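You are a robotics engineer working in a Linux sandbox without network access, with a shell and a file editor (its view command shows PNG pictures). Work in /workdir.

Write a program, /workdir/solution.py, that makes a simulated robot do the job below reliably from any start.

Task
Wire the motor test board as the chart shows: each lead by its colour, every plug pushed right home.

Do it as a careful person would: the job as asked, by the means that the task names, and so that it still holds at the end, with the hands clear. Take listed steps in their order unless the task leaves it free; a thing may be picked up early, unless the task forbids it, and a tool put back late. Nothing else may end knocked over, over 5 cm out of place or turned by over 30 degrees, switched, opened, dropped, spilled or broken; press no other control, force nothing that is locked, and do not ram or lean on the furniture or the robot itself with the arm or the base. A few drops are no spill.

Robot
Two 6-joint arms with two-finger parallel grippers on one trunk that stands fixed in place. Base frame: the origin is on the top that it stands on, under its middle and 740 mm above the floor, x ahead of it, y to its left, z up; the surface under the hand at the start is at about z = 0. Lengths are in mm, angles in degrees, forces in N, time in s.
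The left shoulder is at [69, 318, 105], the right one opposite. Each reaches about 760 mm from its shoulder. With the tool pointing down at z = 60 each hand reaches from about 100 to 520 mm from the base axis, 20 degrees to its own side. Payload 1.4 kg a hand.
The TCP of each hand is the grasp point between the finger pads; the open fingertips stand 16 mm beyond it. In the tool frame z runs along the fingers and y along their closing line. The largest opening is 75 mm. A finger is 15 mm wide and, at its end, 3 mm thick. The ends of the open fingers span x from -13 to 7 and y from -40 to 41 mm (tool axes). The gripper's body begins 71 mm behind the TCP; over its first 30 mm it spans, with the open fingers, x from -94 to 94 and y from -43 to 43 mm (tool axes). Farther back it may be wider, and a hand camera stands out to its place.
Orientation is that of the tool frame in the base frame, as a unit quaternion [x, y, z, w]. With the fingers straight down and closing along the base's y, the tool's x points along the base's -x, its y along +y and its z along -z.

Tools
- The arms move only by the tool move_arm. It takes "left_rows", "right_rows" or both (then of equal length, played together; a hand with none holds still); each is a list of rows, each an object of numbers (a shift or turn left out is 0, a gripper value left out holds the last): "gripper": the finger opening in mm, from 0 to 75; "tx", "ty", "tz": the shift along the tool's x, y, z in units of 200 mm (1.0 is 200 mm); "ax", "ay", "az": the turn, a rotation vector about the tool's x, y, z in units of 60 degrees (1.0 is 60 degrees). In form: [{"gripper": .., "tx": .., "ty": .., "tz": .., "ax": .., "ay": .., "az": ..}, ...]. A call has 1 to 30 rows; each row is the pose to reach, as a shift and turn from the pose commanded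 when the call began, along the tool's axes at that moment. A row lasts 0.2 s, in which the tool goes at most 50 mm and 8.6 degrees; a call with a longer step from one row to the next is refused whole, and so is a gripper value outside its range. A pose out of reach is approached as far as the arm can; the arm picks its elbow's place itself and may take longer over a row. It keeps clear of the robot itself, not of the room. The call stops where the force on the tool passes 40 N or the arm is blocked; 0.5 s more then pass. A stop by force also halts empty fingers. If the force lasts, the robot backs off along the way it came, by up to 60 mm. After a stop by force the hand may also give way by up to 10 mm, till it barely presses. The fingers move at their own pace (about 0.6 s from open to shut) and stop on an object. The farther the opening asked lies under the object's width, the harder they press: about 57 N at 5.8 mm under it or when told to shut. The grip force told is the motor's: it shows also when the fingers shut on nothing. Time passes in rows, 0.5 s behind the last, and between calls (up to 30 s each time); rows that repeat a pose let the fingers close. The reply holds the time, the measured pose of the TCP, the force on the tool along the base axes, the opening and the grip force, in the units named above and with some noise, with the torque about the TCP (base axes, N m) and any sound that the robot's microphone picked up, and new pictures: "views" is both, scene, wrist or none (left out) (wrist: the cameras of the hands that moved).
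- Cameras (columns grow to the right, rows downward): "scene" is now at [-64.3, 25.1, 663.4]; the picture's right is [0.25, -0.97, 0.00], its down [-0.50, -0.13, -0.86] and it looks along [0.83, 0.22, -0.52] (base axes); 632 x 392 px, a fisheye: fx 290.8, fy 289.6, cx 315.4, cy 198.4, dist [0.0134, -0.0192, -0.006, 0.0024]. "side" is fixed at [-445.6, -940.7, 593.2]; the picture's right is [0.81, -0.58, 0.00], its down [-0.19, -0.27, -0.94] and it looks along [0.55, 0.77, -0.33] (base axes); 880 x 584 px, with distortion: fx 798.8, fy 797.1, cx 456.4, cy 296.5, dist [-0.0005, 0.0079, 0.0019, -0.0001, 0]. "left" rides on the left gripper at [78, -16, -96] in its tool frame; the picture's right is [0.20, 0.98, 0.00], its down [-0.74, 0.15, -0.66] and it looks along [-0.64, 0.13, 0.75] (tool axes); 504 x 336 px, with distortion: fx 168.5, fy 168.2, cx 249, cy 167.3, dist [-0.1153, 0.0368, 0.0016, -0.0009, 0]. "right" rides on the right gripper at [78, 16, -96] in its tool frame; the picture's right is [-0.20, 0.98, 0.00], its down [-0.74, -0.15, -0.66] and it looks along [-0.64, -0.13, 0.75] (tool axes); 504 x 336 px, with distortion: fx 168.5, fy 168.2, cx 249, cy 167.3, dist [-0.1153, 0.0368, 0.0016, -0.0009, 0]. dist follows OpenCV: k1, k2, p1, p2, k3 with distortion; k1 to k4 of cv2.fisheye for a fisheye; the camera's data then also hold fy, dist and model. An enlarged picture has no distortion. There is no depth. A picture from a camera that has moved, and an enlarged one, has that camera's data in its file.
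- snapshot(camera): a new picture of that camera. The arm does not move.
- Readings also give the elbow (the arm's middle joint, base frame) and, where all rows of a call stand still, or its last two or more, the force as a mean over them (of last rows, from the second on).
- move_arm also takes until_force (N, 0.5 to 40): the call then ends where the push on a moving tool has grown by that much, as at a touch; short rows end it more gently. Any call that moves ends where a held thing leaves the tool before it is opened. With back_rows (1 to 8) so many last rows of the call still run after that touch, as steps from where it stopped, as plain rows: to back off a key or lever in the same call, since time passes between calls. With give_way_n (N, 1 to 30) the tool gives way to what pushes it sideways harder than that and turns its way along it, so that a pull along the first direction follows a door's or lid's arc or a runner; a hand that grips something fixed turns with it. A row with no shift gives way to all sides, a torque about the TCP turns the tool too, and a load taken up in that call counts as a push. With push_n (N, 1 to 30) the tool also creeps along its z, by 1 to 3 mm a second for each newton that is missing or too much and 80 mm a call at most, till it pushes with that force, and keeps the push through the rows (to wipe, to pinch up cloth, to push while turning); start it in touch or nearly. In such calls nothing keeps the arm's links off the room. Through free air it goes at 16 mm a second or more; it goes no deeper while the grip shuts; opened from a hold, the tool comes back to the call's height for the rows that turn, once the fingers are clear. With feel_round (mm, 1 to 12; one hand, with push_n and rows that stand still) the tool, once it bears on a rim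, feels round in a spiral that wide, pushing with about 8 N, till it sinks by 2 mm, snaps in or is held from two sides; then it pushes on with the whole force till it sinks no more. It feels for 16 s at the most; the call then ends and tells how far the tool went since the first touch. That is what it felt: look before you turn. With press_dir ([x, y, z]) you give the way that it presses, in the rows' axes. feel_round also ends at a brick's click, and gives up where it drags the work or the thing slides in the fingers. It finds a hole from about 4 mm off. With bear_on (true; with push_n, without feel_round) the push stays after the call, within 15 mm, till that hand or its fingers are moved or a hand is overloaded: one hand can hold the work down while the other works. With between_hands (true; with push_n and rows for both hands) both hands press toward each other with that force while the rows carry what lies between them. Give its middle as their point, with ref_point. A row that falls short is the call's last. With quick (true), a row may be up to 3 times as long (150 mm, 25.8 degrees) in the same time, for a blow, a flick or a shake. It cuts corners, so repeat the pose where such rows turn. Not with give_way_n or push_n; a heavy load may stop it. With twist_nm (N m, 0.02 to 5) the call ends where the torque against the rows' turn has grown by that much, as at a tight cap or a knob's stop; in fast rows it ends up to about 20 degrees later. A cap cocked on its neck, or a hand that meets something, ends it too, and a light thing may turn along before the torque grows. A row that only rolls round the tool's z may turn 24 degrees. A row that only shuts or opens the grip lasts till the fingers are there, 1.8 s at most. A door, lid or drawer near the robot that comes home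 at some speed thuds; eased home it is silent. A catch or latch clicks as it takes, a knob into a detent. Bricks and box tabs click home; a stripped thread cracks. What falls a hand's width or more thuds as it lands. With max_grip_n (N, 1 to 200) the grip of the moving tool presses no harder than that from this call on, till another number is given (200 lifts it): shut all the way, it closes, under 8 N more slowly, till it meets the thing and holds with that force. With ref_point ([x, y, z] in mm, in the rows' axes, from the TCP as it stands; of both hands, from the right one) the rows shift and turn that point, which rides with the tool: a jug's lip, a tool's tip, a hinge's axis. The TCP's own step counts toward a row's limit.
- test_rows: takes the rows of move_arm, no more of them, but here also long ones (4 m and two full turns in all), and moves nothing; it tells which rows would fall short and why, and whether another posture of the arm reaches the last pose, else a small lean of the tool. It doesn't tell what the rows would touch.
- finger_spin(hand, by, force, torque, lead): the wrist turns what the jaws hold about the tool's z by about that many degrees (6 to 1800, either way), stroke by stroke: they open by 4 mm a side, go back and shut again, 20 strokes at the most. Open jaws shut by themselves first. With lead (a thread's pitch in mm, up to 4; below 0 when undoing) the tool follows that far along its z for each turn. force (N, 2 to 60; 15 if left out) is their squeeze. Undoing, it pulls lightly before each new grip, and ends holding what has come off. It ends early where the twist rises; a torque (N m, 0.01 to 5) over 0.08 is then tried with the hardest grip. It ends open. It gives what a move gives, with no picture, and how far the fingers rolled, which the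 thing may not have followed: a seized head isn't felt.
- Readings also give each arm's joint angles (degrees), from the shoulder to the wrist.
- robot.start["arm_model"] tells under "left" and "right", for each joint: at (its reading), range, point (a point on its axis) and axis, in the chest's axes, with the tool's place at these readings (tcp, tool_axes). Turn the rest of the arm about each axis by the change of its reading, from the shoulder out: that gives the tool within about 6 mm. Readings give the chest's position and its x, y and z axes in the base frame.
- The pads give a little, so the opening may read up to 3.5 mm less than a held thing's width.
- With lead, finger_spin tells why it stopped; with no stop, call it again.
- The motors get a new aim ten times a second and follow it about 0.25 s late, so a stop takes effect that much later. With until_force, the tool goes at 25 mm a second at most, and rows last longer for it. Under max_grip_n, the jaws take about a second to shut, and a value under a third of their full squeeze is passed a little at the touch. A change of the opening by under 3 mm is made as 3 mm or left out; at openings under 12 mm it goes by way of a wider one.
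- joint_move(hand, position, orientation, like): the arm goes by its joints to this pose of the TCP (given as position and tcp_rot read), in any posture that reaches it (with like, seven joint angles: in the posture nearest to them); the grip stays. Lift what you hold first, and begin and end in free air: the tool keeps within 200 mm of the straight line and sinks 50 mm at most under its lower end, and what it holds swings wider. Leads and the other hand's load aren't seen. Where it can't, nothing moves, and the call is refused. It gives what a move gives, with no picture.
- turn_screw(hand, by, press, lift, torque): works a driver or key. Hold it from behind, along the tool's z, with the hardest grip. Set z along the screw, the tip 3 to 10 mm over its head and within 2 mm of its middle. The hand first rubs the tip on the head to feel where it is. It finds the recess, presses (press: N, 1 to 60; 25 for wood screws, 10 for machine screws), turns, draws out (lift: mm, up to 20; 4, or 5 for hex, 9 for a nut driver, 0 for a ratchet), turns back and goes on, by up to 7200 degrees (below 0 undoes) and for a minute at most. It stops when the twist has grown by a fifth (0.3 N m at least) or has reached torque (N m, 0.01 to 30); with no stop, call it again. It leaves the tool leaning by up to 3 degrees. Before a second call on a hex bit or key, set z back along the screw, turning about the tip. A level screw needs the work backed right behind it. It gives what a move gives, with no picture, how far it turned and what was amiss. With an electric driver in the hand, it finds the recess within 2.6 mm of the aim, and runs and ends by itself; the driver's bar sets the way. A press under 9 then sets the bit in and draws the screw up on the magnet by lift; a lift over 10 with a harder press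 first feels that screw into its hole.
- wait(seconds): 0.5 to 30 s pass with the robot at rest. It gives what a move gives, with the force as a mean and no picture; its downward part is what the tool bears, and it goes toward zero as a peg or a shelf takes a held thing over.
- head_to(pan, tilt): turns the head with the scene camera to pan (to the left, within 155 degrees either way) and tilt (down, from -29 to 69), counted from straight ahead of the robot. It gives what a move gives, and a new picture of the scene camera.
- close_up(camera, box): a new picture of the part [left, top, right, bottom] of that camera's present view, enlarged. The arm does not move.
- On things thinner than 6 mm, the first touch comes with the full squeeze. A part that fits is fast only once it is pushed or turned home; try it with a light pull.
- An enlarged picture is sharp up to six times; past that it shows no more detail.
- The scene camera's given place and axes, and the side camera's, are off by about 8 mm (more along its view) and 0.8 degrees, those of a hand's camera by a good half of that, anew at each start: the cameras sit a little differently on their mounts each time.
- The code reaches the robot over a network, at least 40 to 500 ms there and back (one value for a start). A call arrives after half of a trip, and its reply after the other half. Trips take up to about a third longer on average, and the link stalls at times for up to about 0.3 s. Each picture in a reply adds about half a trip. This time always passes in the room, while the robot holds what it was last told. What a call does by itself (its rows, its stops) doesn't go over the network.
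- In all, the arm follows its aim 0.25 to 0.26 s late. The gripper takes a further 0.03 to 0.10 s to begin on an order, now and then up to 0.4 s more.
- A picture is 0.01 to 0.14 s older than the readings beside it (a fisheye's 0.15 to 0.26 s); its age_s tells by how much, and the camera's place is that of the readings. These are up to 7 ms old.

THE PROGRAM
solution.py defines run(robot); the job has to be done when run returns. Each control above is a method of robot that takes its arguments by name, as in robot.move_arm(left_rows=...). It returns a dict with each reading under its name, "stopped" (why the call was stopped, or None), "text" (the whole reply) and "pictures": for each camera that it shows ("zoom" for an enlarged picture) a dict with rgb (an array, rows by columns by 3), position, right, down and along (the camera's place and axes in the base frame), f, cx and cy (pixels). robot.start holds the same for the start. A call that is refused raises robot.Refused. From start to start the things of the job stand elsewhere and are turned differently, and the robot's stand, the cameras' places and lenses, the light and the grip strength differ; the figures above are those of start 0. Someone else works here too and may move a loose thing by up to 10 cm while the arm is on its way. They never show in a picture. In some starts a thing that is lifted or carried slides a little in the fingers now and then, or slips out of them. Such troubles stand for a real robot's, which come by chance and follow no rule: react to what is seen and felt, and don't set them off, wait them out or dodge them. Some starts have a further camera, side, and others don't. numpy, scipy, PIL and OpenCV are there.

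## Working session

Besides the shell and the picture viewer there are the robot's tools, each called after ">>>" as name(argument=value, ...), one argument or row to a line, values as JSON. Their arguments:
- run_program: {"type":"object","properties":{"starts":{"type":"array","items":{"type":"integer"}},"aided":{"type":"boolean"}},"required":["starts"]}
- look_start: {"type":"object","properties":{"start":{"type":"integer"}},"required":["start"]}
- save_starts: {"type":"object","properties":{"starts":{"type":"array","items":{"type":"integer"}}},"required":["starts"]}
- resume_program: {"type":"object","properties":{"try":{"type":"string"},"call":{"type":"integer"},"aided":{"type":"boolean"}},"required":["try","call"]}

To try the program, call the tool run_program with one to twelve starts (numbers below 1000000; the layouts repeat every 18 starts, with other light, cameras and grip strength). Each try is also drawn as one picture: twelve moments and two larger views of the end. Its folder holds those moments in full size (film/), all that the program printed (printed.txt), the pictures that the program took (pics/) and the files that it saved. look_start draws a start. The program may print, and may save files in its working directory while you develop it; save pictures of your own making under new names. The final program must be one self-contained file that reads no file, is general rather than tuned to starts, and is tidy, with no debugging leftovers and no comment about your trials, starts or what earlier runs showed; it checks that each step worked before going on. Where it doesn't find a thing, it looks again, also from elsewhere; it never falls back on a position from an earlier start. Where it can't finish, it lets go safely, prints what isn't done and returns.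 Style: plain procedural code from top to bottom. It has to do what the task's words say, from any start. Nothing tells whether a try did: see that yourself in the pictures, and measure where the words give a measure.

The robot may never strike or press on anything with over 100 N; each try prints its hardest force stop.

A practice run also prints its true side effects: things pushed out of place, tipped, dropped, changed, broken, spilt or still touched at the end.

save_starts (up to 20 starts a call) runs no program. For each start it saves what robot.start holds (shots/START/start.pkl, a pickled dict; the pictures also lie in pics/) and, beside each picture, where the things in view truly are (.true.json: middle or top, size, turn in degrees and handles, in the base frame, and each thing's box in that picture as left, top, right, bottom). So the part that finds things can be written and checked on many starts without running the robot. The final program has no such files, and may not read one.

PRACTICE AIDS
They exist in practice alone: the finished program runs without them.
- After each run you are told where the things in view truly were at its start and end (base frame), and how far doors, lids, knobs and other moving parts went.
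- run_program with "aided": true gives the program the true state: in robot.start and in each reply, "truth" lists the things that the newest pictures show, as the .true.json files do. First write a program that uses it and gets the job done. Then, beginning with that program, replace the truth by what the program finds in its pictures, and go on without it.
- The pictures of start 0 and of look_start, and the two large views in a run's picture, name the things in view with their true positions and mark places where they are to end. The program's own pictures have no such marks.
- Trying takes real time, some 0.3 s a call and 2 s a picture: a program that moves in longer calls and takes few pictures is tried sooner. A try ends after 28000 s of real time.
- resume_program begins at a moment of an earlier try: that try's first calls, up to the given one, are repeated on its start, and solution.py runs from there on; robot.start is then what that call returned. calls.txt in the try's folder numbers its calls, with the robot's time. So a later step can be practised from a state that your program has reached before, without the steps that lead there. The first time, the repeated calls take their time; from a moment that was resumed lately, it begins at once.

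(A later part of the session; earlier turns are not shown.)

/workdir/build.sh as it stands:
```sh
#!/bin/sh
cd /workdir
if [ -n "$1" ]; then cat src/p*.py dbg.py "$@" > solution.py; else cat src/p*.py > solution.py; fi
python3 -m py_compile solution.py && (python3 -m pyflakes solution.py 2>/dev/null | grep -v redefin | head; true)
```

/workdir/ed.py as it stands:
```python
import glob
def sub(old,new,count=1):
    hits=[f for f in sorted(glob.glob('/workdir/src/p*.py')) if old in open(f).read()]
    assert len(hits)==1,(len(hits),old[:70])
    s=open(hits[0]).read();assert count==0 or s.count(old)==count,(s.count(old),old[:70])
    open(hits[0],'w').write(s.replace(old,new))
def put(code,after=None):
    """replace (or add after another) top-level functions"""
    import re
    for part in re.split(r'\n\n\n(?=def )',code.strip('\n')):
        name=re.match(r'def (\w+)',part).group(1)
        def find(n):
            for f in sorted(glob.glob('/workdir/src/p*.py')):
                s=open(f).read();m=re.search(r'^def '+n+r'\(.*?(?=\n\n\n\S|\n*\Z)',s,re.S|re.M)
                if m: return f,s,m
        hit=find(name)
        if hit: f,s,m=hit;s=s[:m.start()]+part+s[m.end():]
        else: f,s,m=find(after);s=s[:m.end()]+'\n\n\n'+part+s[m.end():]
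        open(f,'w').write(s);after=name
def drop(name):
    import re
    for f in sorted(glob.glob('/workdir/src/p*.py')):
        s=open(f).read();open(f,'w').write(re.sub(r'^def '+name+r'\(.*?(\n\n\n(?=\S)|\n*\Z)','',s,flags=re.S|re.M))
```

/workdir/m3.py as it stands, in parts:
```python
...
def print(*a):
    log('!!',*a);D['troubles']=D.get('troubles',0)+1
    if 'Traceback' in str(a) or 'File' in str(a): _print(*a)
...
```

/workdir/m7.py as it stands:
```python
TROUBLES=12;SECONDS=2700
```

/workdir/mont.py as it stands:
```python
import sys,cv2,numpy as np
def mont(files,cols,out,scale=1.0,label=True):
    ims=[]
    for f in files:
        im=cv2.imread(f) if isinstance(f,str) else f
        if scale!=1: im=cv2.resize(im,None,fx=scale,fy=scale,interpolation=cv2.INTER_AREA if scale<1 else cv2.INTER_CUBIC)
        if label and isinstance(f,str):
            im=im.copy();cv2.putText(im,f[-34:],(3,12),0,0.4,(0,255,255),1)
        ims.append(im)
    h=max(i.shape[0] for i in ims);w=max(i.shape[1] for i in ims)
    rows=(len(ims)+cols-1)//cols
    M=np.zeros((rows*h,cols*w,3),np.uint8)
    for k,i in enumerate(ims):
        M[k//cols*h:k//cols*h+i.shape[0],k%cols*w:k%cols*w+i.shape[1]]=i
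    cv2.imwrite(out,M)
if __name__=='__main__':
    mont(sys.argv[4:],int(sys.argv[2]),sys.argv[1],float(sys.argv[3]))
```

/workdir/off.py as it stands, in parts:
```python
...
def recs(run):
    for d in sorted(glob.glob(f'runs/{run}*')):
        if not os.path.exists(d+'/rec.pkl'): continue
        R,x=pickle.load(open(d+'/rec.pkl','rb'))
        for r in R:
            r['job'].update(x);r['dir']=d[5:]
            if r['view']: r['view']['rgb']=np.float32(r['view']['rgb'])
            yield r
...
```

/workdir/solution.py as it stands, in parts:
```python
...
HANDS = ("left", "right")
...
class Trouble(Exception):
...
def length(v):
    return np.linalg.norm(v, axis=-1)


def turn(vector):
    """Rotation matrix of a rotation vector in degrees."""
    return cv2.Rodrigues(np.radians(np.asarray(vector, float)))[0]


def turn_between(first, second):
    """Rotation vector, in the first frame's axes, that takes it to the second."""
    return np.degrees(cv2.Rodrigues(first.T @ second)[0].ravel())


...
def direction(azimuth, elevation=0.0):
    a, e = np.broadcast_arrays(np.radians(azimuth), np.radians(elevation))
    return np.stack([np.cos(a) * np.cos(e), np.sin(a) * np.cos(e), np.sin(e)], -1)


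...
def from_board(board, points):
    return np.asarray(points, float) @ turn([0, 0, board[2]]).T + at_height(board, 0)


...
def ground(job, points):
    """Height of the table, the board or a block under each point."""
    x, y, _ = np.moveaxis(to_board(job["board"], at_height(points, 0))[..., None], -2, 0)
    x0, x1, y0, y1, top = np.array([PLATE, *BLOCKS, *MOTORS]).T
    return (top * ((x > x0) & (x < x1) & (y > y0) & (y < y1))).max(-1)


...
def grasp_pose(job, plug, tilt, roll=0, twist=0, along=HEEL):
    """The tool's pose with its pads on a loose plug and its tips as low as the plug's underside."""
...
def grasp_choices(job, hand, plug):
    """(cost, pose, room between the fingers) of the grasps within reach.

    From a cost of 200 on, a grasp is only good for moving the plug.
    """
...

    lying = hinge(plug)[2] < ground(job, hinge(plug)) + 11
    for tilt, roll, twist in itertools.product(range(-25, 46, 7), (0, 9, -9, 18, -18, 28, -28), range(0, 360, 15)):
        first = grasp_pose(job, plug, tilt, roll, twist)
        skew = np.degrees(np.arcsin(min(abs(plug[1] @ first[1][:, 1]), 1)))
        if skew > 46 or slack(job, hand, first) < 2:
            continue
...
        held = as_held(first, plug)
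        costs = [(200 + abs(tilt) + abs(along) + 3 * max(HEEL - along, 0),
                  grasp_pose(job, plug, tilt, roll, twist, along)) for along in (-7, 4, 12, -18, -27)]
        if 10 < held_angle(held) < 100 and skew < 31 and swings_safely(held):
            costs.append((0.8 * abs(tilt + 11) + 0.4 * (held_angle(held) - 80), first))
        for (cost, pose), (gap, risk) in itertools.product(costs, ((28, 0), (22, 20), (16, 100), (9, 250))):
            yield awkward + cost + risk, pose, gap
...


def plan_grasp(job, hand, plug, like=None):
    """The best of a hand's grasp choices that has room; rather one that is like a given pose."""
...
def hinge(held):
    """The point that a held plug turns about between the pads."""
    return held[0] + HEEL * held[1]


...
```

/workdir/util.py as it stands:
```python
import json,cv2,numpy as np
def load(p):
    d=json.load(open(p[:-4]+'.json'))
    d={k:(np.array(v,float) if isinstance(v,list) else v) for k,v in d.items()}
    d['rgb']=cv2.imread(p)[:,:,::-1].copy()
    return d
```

```bash
cd /workdir && python3 - <<'E'
from ed import *
sub('''    lying = hinge(plug)[2] < ground(job, hinge(plug)) + 11
''','''    def failures(rotation):
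        return sum(180 if length(turn_between(rotation, failed)) < 20 else 110
                   for place, failed in job["failed grasps"] if length(plug[0] - place) < 12)

    lying = hinge(plug)[2] < ground(job, hinge(plug)) + 11
''')
sub('''        awkward = roll ** 2 / (3 if lying else 12) + 1.5 * skew
        awkward += sum(180 if length(turn_between(first[1], rotation)) < 20 else 110
                       for place, rotation in job["failed grasps"] if length(plug[0] - place) < 12)
''','''        awkward = roll ** 2 / (3 if lying else 12) + 1.5 * skew + failures(first[1])
''')
sub('''            yield awkward + cost + risk, pose, gap
''','''            yield awkward + cost + risk, pose, gap
    # Alongside a ledge, a plug can still be nipped by fingers that lean far away from it.
    for tilt, roll, twist, skew in itertools.product((0, 12, -12, 24), (35, -35), (0, 180), (0, 15, -15)):
        rotation = grasp_pose(job, plug, tilt, roll, twist + skew)[1]
        yield 255 + 2 * abs(tilt) + abs(skew) + failures(rotation), (plug[0] - 15 * rotation[:, 2], rotation), 16
''')
E
./build.sh; awk 'length>120{print FNR": "$0}' solution.py; cat > t.py <<'E'
from off import *
for run in ('051_start42','051_start45','050_start20','051_start36','047_start5'):
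    R=[r for r in recs(run) if r['kind']=='board' and len(r['job']['seated'])==7];job=R[0]['job'];job['failed grasps']=[]
    for p,a in (((48,-186,6),180),((20,-187,6),-170),((100,186,6),175),((20,-110,18),180),((20,-260,6),180)):
        plug=(from_board(job['board'],p),direction(a+job['board'][2]));o=[]
        for h in HANDS:
            c,pose,gap=plan_grasp(job,h,plug);o.append((round(min(c,9999)),gap,pose and (pose[1][:,2]@turn([0,0,job['board'][2]])).round(1).tolist()))
        print(run,p,a,o)
E
python3 t.py
```

```text
051_start42 (48, -186, 6) 180 [(9999, None, None), (255, 16, [0.0, 0.6, -0.8])]
051_start42 (20, -187, 6) -170 [(9999, None, None), (255, 16, [-0.1, 0.6, -0.8])]
051_start42 (100, 186, 6) 175 [(255, 16, [-0.0, -0.6, -0.8]), (396, 28, [0.7, 0.0, -0.7])]
051_start42 (20, -110, 18) 180 [(9999, None, None), (468, 28, [0.1, 0.5, -0.9])]
051_start42 (20, -260, 6) 180 [(9999, None, None), (0, 28, [-0.2, 0.0, -1.0])]
051_start45 (48, -186, 6) 180 [(9999, None, None), (255, 16, [-0.0, 0.6, -0.8])]
051_start45 (20, -187, 6) -170 [(9999, None, None), (255, 16, [-0.1, 0.6, -0.8])]
051_start45 (100, 186, 6) 175 [(255, 16, [-0.0, -0.6, -0.8]), (9999, None, None)]
051_start45 (20, -110, 18) 180 [(530, 28, [0.8, 0.1, -0.6]), (468, 28, [0.1, 0.5, -0.9])]
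051_start45 (20, -260, 6) 180 [(270, 16, [0.1, -0.6, -0.8]), (0, 28, [-0.2, -0.0, -1.0])]
050_start20 (48, -186, 6) 180 [(371, 28, [0.7, 0.1, -0.7]), (255, 16, [0.0, 0.6, -0.8])]
050_start20 (20, -187, 6) -170 [(374, 28, [0.6, 0.2, -0.7]), (255, 16, [-0.1, 0.6, -0.8])]
050_start20 (100, 186, 6) 175 [(255, 16, [-0.0, -0.6, -0.8]), (9999, None, None)]
050_start20 (20, -110, 18) 180 [(490, 28, [0.4, 0.4, -0.8]), (468, 28, [0.1, 0.5, -0.9])]
050_start20 (20, -260, 6) 180 [(163, 28, [0.1, -0.3, -0.9]), (0, 28, [-0.2, 0.0, -1.0])]
051_start36 (48, -186, 6) 180 [(318, 16, [0.5, 0.4, -0.7]), (255, 16, [0.0, 0.6, -0.8])]
051_start36 (20, -187, 6) -170 [(333, 28, [0.3, 0.3, -0.9]), (255, 16, [-0.1, 0.6, -0.8])]
051_start36 (100, 186, 6) 175 [(270, 16, [0.1, -0.6, -0.8]), (9999, None, None)]
051_start36 (20, -110, 18) 180 [(482, 28, [0.3, 0.4, -0.8]), (468, 28, [0.1, 0.5, -0.9])]
051_start36 (20, -260, 6) 180 [(35, 28, [-0.1, -0.2, -1.0]), (8, 28, [-0.1, 0.0, -1.0])]
047_start5 (48, -186, 6) 180 [(318, 16, [0.5, 0.4, -0.7]), (255, 16, [0.0, 0.6, -0.8])]
047_start5 (20, -187, 6) -170 [(319, 28, [0.0, 0.3, -0.9]), (255, 16, [-0.1, 0.6, -0.8])]
047_start5 (100, 186, 6) 175 [(270, 16, [0.1, -0.6, -0.8]), (9999, None, None)]
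047_start5 (20, -110, 18) 180 [(475, 28, [0.2, 0.5, -0.9]), (468, 28, [0.1, 0.5, -0.9])]
047_start5 (20, -260, 6) 180 [(8, 28, [-0.1, 0.0, -1.0]), (8, 28, [-0.1, 0.0, -1.0])]
```

```bash
cd /workdir && ls && wc -l src/*.py
```

```text
__pycache__
ba.pkl
ba.py
black.pkl
boards.pkl
build.sh
cal.pkl
cal.py
cal2.pkl
cloth.py
dbg.py
downs.py
drops.py
e.py
e1.py
e2.py
e3.py
e4.py
e5.py
e50.py
e51.py
e52.py
e6.py
e7.py
e8.py
ed.py
ends.py
ev.py
hd_black.pkl
hd_white.pkl
kin.py
last.py
lg.py
lib0.py
loops.py
m1.py
m10.py
m11.py
m2.py
m3.py
m4.py
m5.py
m6.py
m7.py
m8.py
m9.py
mkbw.py
mock.py
mock2.py
mont.py
off.py
old
picks.py
pics
pics.py
pops.py
proud.pkl
proud.py
runs
selfedge.pkl
shots
show.py
sm.py
solution.py
src
src_024
src_026
src_044
src_046
src_047
src_050
src_051
src_052
st_black.pkl
st_white.pkl
start0
sw2.py
swings.py
t.py
t1.py
t10.py
t11.py
t12.py
t13.py
t14.py
t15.py
t2.py
t3.py
t4.py
t5.py
t6.py
t7.py
t8.py
t9.py
tails.py
tails2.py
tails3.py
tcal.py
tfind.py
theld.py
util.py
v
vis0.py
wd_black.pkl
wd_white.pkl
zm.py
zs.py
  140 src/p1_head.py
  219 src/p2_arm.py
  346 src/p3_cam.py
  495 src/p4_see.py
  540 src/p5_job.py
  249 src/p9_run.py
 1989 total
```

```bash
cd /workdir && export OMP_NUM_THREADS=1 && ./build.sh m3.py m7.py && time python3 mock.py 050_start30 2>&1 | tail -20
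```

```text
050_start30 [273.3 154.2   0.3] 12 1129 cpu 78 | yellow l80 lay[ 15 -72] w[  39 -104] lay[ 41 168] l77 w[ 39 104] | green r79 put[ -49 -269] l80 lay[  15 -148] w[  39 -104] l80 w[  39 -104] | blue l84 lay[116 263] w[ 39 104] l80 w[ 39 104] | white r73 lay[ 130 -263] w[ -56 -124] r78 w[ -56 -124] | black l78 lay[-160 -228] w[ -90 -138] l81 w[ -11 -104] | red l83 lay[-71 239] w[-70 140] l80 w[-70  60]
real	1m19.012s
user	1m14.603s
sys	0m1.002s
```

>>> run_program(
  starts=[39,41,49,51],
  aided=true,
)

```text
start 39: the program ran to its end; ended at 2048 s after 1478 calls; force stops 0; side effects: none; picture: runs/053_start39/film.png
truly, at the start (base frame, mm): red lead middle [127.0, 495.0, 3.0]; red plug middle [112.0, 412.0, 6.0], turned 3.0 degrees; red plug middle [153.0, 415.0, 6.0], turned -175.0 degrees; black lead middle [307.0, 409.0, 3.0]; black plug middle [321.0, 325.0, 6.0], turned 23.0 degrees; black plug middle [359.0, 342.0, 6.0], turned -156.0 degrees; blue lead middle [483.0, 404.0, 3.0]; blue plug middle [453.0, 325.0, 6.0], turned -7.0 degrees; blue plug middle [495.0, 321.0, 6.0], turned 174.0 degrees; yellow lead middle [603.0, 412.0, 3.0]; yellow plug middle [567.0, 336.0, 6.0], turned -11.0 degrees; yellow plug middle [609.0, 328.0, 6.0], turned 170.0 degrees; green lead middle [438.0, -551.0, 3.0]; green plug middle [413.0, -470.0, 6.0], turned -177.0 degrees; green plug middle [455.0, -468.0, 6.0], turned 3.0 degrees; white lead middle [604.0, -550.0, 3.0]
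truly, at the end (base frame, mm): red lead middle [127.0, 495.0, 3.0]; red plug middle [112.0, 412.0, 6.0], turned 3.0 degrees; red plug middle [153.0, 415.0, 6.0], turned -175.0 degrees; black lead middle [304.0, -67.0, 52.0]; black plug middle [337.0, -32.0, 44.0], turned 107.0 degrees; black plug middle [189.0, -95.0, 11.0], turned -53.0 degrees; blue lead middle [488.0, 104.0, 42.0]; blue plug middle [454.0, 81.0, 44.0], turned -142.0 degrees; blue plug middle [499.0, 200.0, 6.0], turned -45.0 degrees; yellow lead middle [432.0, -30.0, 83.0]; yellow plug middle [454.0, 5.0, 44.0], turned 163.0 degrees; yellow plug middle [380.0, -5.0, 44.0], turned -20.0 degrees; green lead middle [446.0, -82.0, 82.0]; green plug middle [380.0, -61.0, 44.0], turned 102.0 degrees; green plug middle [453.0, -71.0, 44.0], turned 8.0 degrees; white lead middle [426.0, -149.0, 98.0]
8 seated 12 troubles 2738 s

start 41: the program ran to its end; ended at 2267 s after 1309 calls; force stops 0; side effects: none; picture: runs/053_start41/film.png
truly, at the start (base frame, mm): red lead middle [154.0, 804.0, 3.0]; red plug middle [145.0, 720.0, 6.0], turned 8.0 degrees; red plug middle [186.0, 727.0, 6.0], turned -171.0 degrees; black lead middle [438.0, 722.0, 3.0]; black plug middle [381.0, 660.0, 6.0], turned -29.0 degrees; black plug middle [417.0, 640.0, 6.0], turned 153.0 degrees; blue lead middle [299.0, 743.0, 3.0]; blue plug middle [289.0, 659.0, 6.0], turned 7.0 degrees; blue plug middle [330.0, 664.0, 6.0], turned -172.0 degrees; yellow lead middle [521.0, 681.0, 3.0]; yellow plug middle [471.0, 612.0, 6.0], turned -22.0 degrees; yellow plug middle [510.0, 597.0, 6.0], turned 159.0 degrees; green lead middle [389.0, -213.0, 3.0]; green plug middle [378.0, -129.0, 6.0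], turned 173.0 degrees; green plug middle [419.0, -134.0, 6.0], turned -7.0 degrees; white lead middle [462.0, -288.0, 3.0]
truly, at the end (base frame, mm): red lead middle [188.0, 382.0, 37.0]; red plug middle [195.0, 325.0, 44.0], turned -151.0 degrees; red plug middle [266.0, 459.0, 8.0], turned 126.0 degrees; black lead middle [270.0, 176.0, 82.0]; black plug middle [212.0, 128.0, 44.0], turned 155.0 degrees; black plug middle [274.0, 241.0, 44.0], turned -128.0 degrees; blue lead middle [353.0, 345.0, 112.0]; blue plug middle [380.0, 365.0, 44.0], turned 169.0 degrees; blue plug middle [309.0, 323.0, 44.0], turned -62.0 degrees; yellow lead middle [369.0, 255.0, 85.0]; yellow plug middle [386.0, 289.0, 44.0], turned -161.0 degrees; yellow plug middle [314.0, 273.0, 44.0], turned -29.0 degrees; green lead middle [381.0, 182.0, 83.0]; green plug middle [318.0, 217.0, 44.0], turned 4.0 degrees; green plug middle [393.0, 213.0, 44.0], turned -37.0 degrees; white lead middle [374.0, 171.0, 101.0]
11 seated 2 troubles 2738 s

start 49: the program ran to its end; ended at 1676 s after 1160 calls; force stops 0; side effects: none; picture: runs/053_start49/film.png
truly, at the start (base frame, mm): red lead middle [156.0, 825.0, 3.0]; red plug middle [138.0, 743.0, 6.0], turned -178.0 degrees; red plug middle [178.0, 744.0, 6.0], turned -12.0 degrees; black lead middle [222.0, 787.0, 3.0]; black plug middle [244.0, 705.0, 6.0], turned 22.0 degrees; black plug middle [280.0, 725.0, 6.0], turned 26.0 degrees; blue lead middle [432.0, 708.0, 3.0]; blue plug middle [421.0, 625.0, 6.0], turned 6.0 degrees; blue plug middle [462.0, 629.0, 6.0], turned -173.0 degrees; yellow lead middle [556.0, 798.0, 3.0]; yellow plug middle [500.0, 735.0, 6.0], turned -27.0 degrees; yellow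 plug middle [537.0, 716.0, 6.0], turned 154.0 degrees; green lead middle [408.0, -209.0, 3.0]; green plug middle [368.0, -135.0, 6.0], turned -165.0 degrees; green plug middle [408.0, -125.0, 6.0], turned 14.0 degrees; white lead middle [519.0, -250.0, 3.0]
truly, at the end (base frame, mm): red lead middle [186.0, 346.0, 96.0]; red plug middle [201.0, 260.0, 44.0], turned -157.0 degrees; red plug middle [197.0, 389.0, 44.0], turned -127.0 degrees; black lead middle [246.0, 266.0, 61.0]; black plug middle [203.0, 192.0, 44.0], turned -154.0 degrees; black plug middle [271.0, 302.0, 44.0], turned -136.0 degrees; blue lead middle [364.0, 437.0, 77.0]; blue plug middle [311.0, 382.0, 44.0], turned 133.0 degrees; blue plug middle [384.0, 420.0, 44.0], turned -136.0 degrees; yellow lead middle [368.0, 331.0, 105.0]; yellow plug middle [313.0, 332.0, 44.0], turned -149.0 degrees; yellow plug middle [386.0, 344.0, 44.0], turned 31.0 degrees; green lead middle [378.0, 244.0, 85.0]; green plug middle [389.0, 268.0, 44.0], turned -28.0 degrees; green plug middle [315.0, 275.0, 44.0], turned 152.0 degrees; white lead middle [354.0, 186.0, 57.0]
12 seated 4 troubles 2187 s

start 51: the program ran to its end; ended at 1762 s after 1242 calls; force stops 0; side effects: none; picture: runs/053_start51/film.png
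truly, at the start (base frame, mm): red lead middle [155.0, 782.0, 3.0]; red plug middle [126.0, 702.0, 6.0], turned -6.0 degrees; red plug middle [168.0, 698.0, 6.0], turned 175.0 degrees; black lead middle [410.0, 730.0, 3.0]; black plug middle [407.0, 645.0, 6.0], turned 12.0 degrees; black plug middle [448.0, 654.0, 6.0], turned -167.0 degrees; blue lead middle [326.0, 786.0, 3.0]; blue plug middle [291.0, 709.0, 6.0], turned -10.0 degrees; blue plug middle [332.0, 702.0, 6.0], turned 171.0 degrees; yellow lead middle [536.0, 796.0, 3.0]; yellow plug middle [486.0, 728.0, 6.0], turned -22.0 degrees; yellow plug middle [525.0, 712.0, 6.0], turned 159.0 degrees; green lead middle [434.0, -207.0, 3.0]; green plug middle [390.0, -136.0, 6.0], turned 16.0 degrees; green plug middle [429.0, -121.0, 6.0], turned 17.0 degrees; white lead middle [467.0, -221.0, 4.0]
truly, at the end (base frame, mm): red lead middle [270.0, 256.0, 66.0]; red plug middle [259.0, 211.0, 44.0], turned 133.0 degrees; red plug middle [249.0, 340.0, 44.0], turned -126.0 degrees; black lead middle [320.0, 190.0, 79.0]; black plug middle [264.0, 143.0, 44.0], turned 165.0 degrees; black plug middle [328.0, 256.0, 44.0], turned -123.0 degrees; blue lead middle [427.0, 377.0, 61.0]; blue plug middle [434.0, 379.0, 44.0], turned -146.0 degrees; blue plug middle [364.0, 337.0, 44.0], turned -59.0 degrees; yellow lead middle [408.0, 316.0, 79.0]; yellow plug middle [368.0, 287.0, 44.0], turned -70.0 degrees; yellow plug middle [441.0, 303.0, 45.0], turned 160.0 degrees; green lead middle [438.0, 201.0, 87.0]; green plug middle [372.0, 231.0, 44.0], turned 9.0 degrees; green plug middle [446.0, 227.0, 44.0], turned -14.0 degrees; white lead middle [417.0, 133.0, 69.0]
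12 seated 3 troubles 2363 s
```

```bash
cd /workdir && python3 ev.py 053
```

```text
# 053_start39
74:yel2 l92 sw t. OK | 129:yel1 l98 put | 155:yel1 l81 sw t. OK | 209:gre2 r93 r77 sw t. OK | 292:gre1 r51 sw t. OK | 353:blu2 l79 <the held thing l> !stopped in row 1 (left | 392:blu2 l55 !cannot be stood up put | 423:blu2 hov l81 sw t. OK | 485:blu1 l91 sw t. push-. push-. push-. push-. push- t. push-. push-. push-. push-. push- t. push-. push-. push-. push-. push- !does not go into socke put | 685:blu1 !fingers did not close  | 709:blu1 hov l90 put | 738:blu1 !is not where it seemed | 756:blu1 PULL t. OK | 792:blu1 l79 put | 813:blu1 l80 put | 834:blu1 hov r134 put | 873:blu1 l79 put | 894:blu1 PULL t. OK | 932:blu1 l64 put | 954:blu1 l79 put | 975:blu1 hov !is not where it seemed | 997:blu1 hov !is not where it seemed | 1027:blu1 PULL t. OK | 1063:blu1 l-64 put | 1084:blu1 l95 put | 1107:whi2 !fingers did not close  | 1137:whi2 !fingers did not close  | 1175:whi2 hov !fingers did not close  | 1207:whi2 r-42 put | 1230:whi2 r57 sw t. OK | 1285:whi1 !fingers did not close  | 1321:whi1 r84 sw t. OK | 1390:bla2 l75 sw t. OK | 1445:bla1 r65 !cannot be stood up put | 1474:bla1
# 053_start41
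75:yel2 l114 put | 99:yel2 l80 sw t. OK | 182:yel1 l83 !cannot be stood up put | 214:yel1 l84 put | 246:yel1 hov l97 put | 283:yel1 l86 sw t. OK | 342:gre2 r81 put | 370:gre2 l80 sw t. OK | 426:gre1 l63 sw t. OK | 486:blu2 l91 sw t. OK | 554:blu1 l84 sw t. OK | 607:whi2 r72 put | 638:whi2 l79 sw t. OK | 708:whi1 !fingers did not close  | 737:whi1 r90 put | 759:whi1 hov l91 sw t. OK | 819:bla2 l108 put | 854:bla2 l69 sw t. OK | 933:bla1 l67 sw t. OK | 988:red2 l92 sw t. OK | 1047:red1 l-91 put | 1076:red1 l-90 put | 1104:red1 hov l-91 put | 1130:red1 hov l-90 put | 1165:red1 PULL t. OK | 1201:red1 l-90 put | 1227:red1 l-89 put | 1252:red1 hov l-83 put | 1277:red1 l-83 put | 1305:red1
# 053_start49
75:yel2 l132 put | 103:yel2 l90 sw t. OK | 163:yel1 !fingers did not close  | 197:yel1 hov !fingers did not close  | 229:yel1 hov !fingers did not close  | 260:yel1 l111 put | 289:yel1 PULL t. OK | 326:yel1 l90 put | 354:yel1 l85 sw t. OK | 415:gre2 r80 put | 444:gre2 l78 sw t. OK | 496:gre1 l112 put | 526:gre1 l87 sw t. OK | 581:blu2 l91 !cannot be stood up put | 616:blu2 l69 sw t. OK | 669:blu1 l112 put | 696:blu1 l79 sw t. OK | 756:whi2 r65 put | 784:whi2 l85 sw t. OK | 848:whi1 l79 sw t. OK | 908:bla2 l86 sw t. OK | 981:bla1 l82 sw t. OK | 1043:red2 l97 sw t. OK | 1102:red1 l69 sw t. OK
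# 053_start51
73:yel2 l135 put | 97:yel2 l78 sw t. OK | 153:yel1 l56 sw !has slipped in fingers put | 205:yel1 l79 put | 237:yel1 hov !fingers did not close  | 266:yel1 l-81 put | 293:yel1 PULL t. OK | 341:yel1 hov l55 put | 381:yel1 l-83 put | 406:yel1 hov l97 put | 436:yel1 l98 sw t. OK | 489:gre2 r82 put | 519:gre2 l81 sw t. OK | 575:gre1 !is not where it seemed | 590:gre1 hov l-88 put | 626:gre1 hov l82 sw t. OK | 688:blu2 l97 sw t. OK | 765:blu1 l92 sw t. OK | 824:whi2 r80 put | 852:whi2 l87 sw t. OK | 919:whi1 l79 sw t. OK | 983:bla2 l91 sw t. OK | 1063:bla1 l70 sw t. OK | 1120:red2 l90 sw t. OK | 1178:red1 l75 sw t. OK
```

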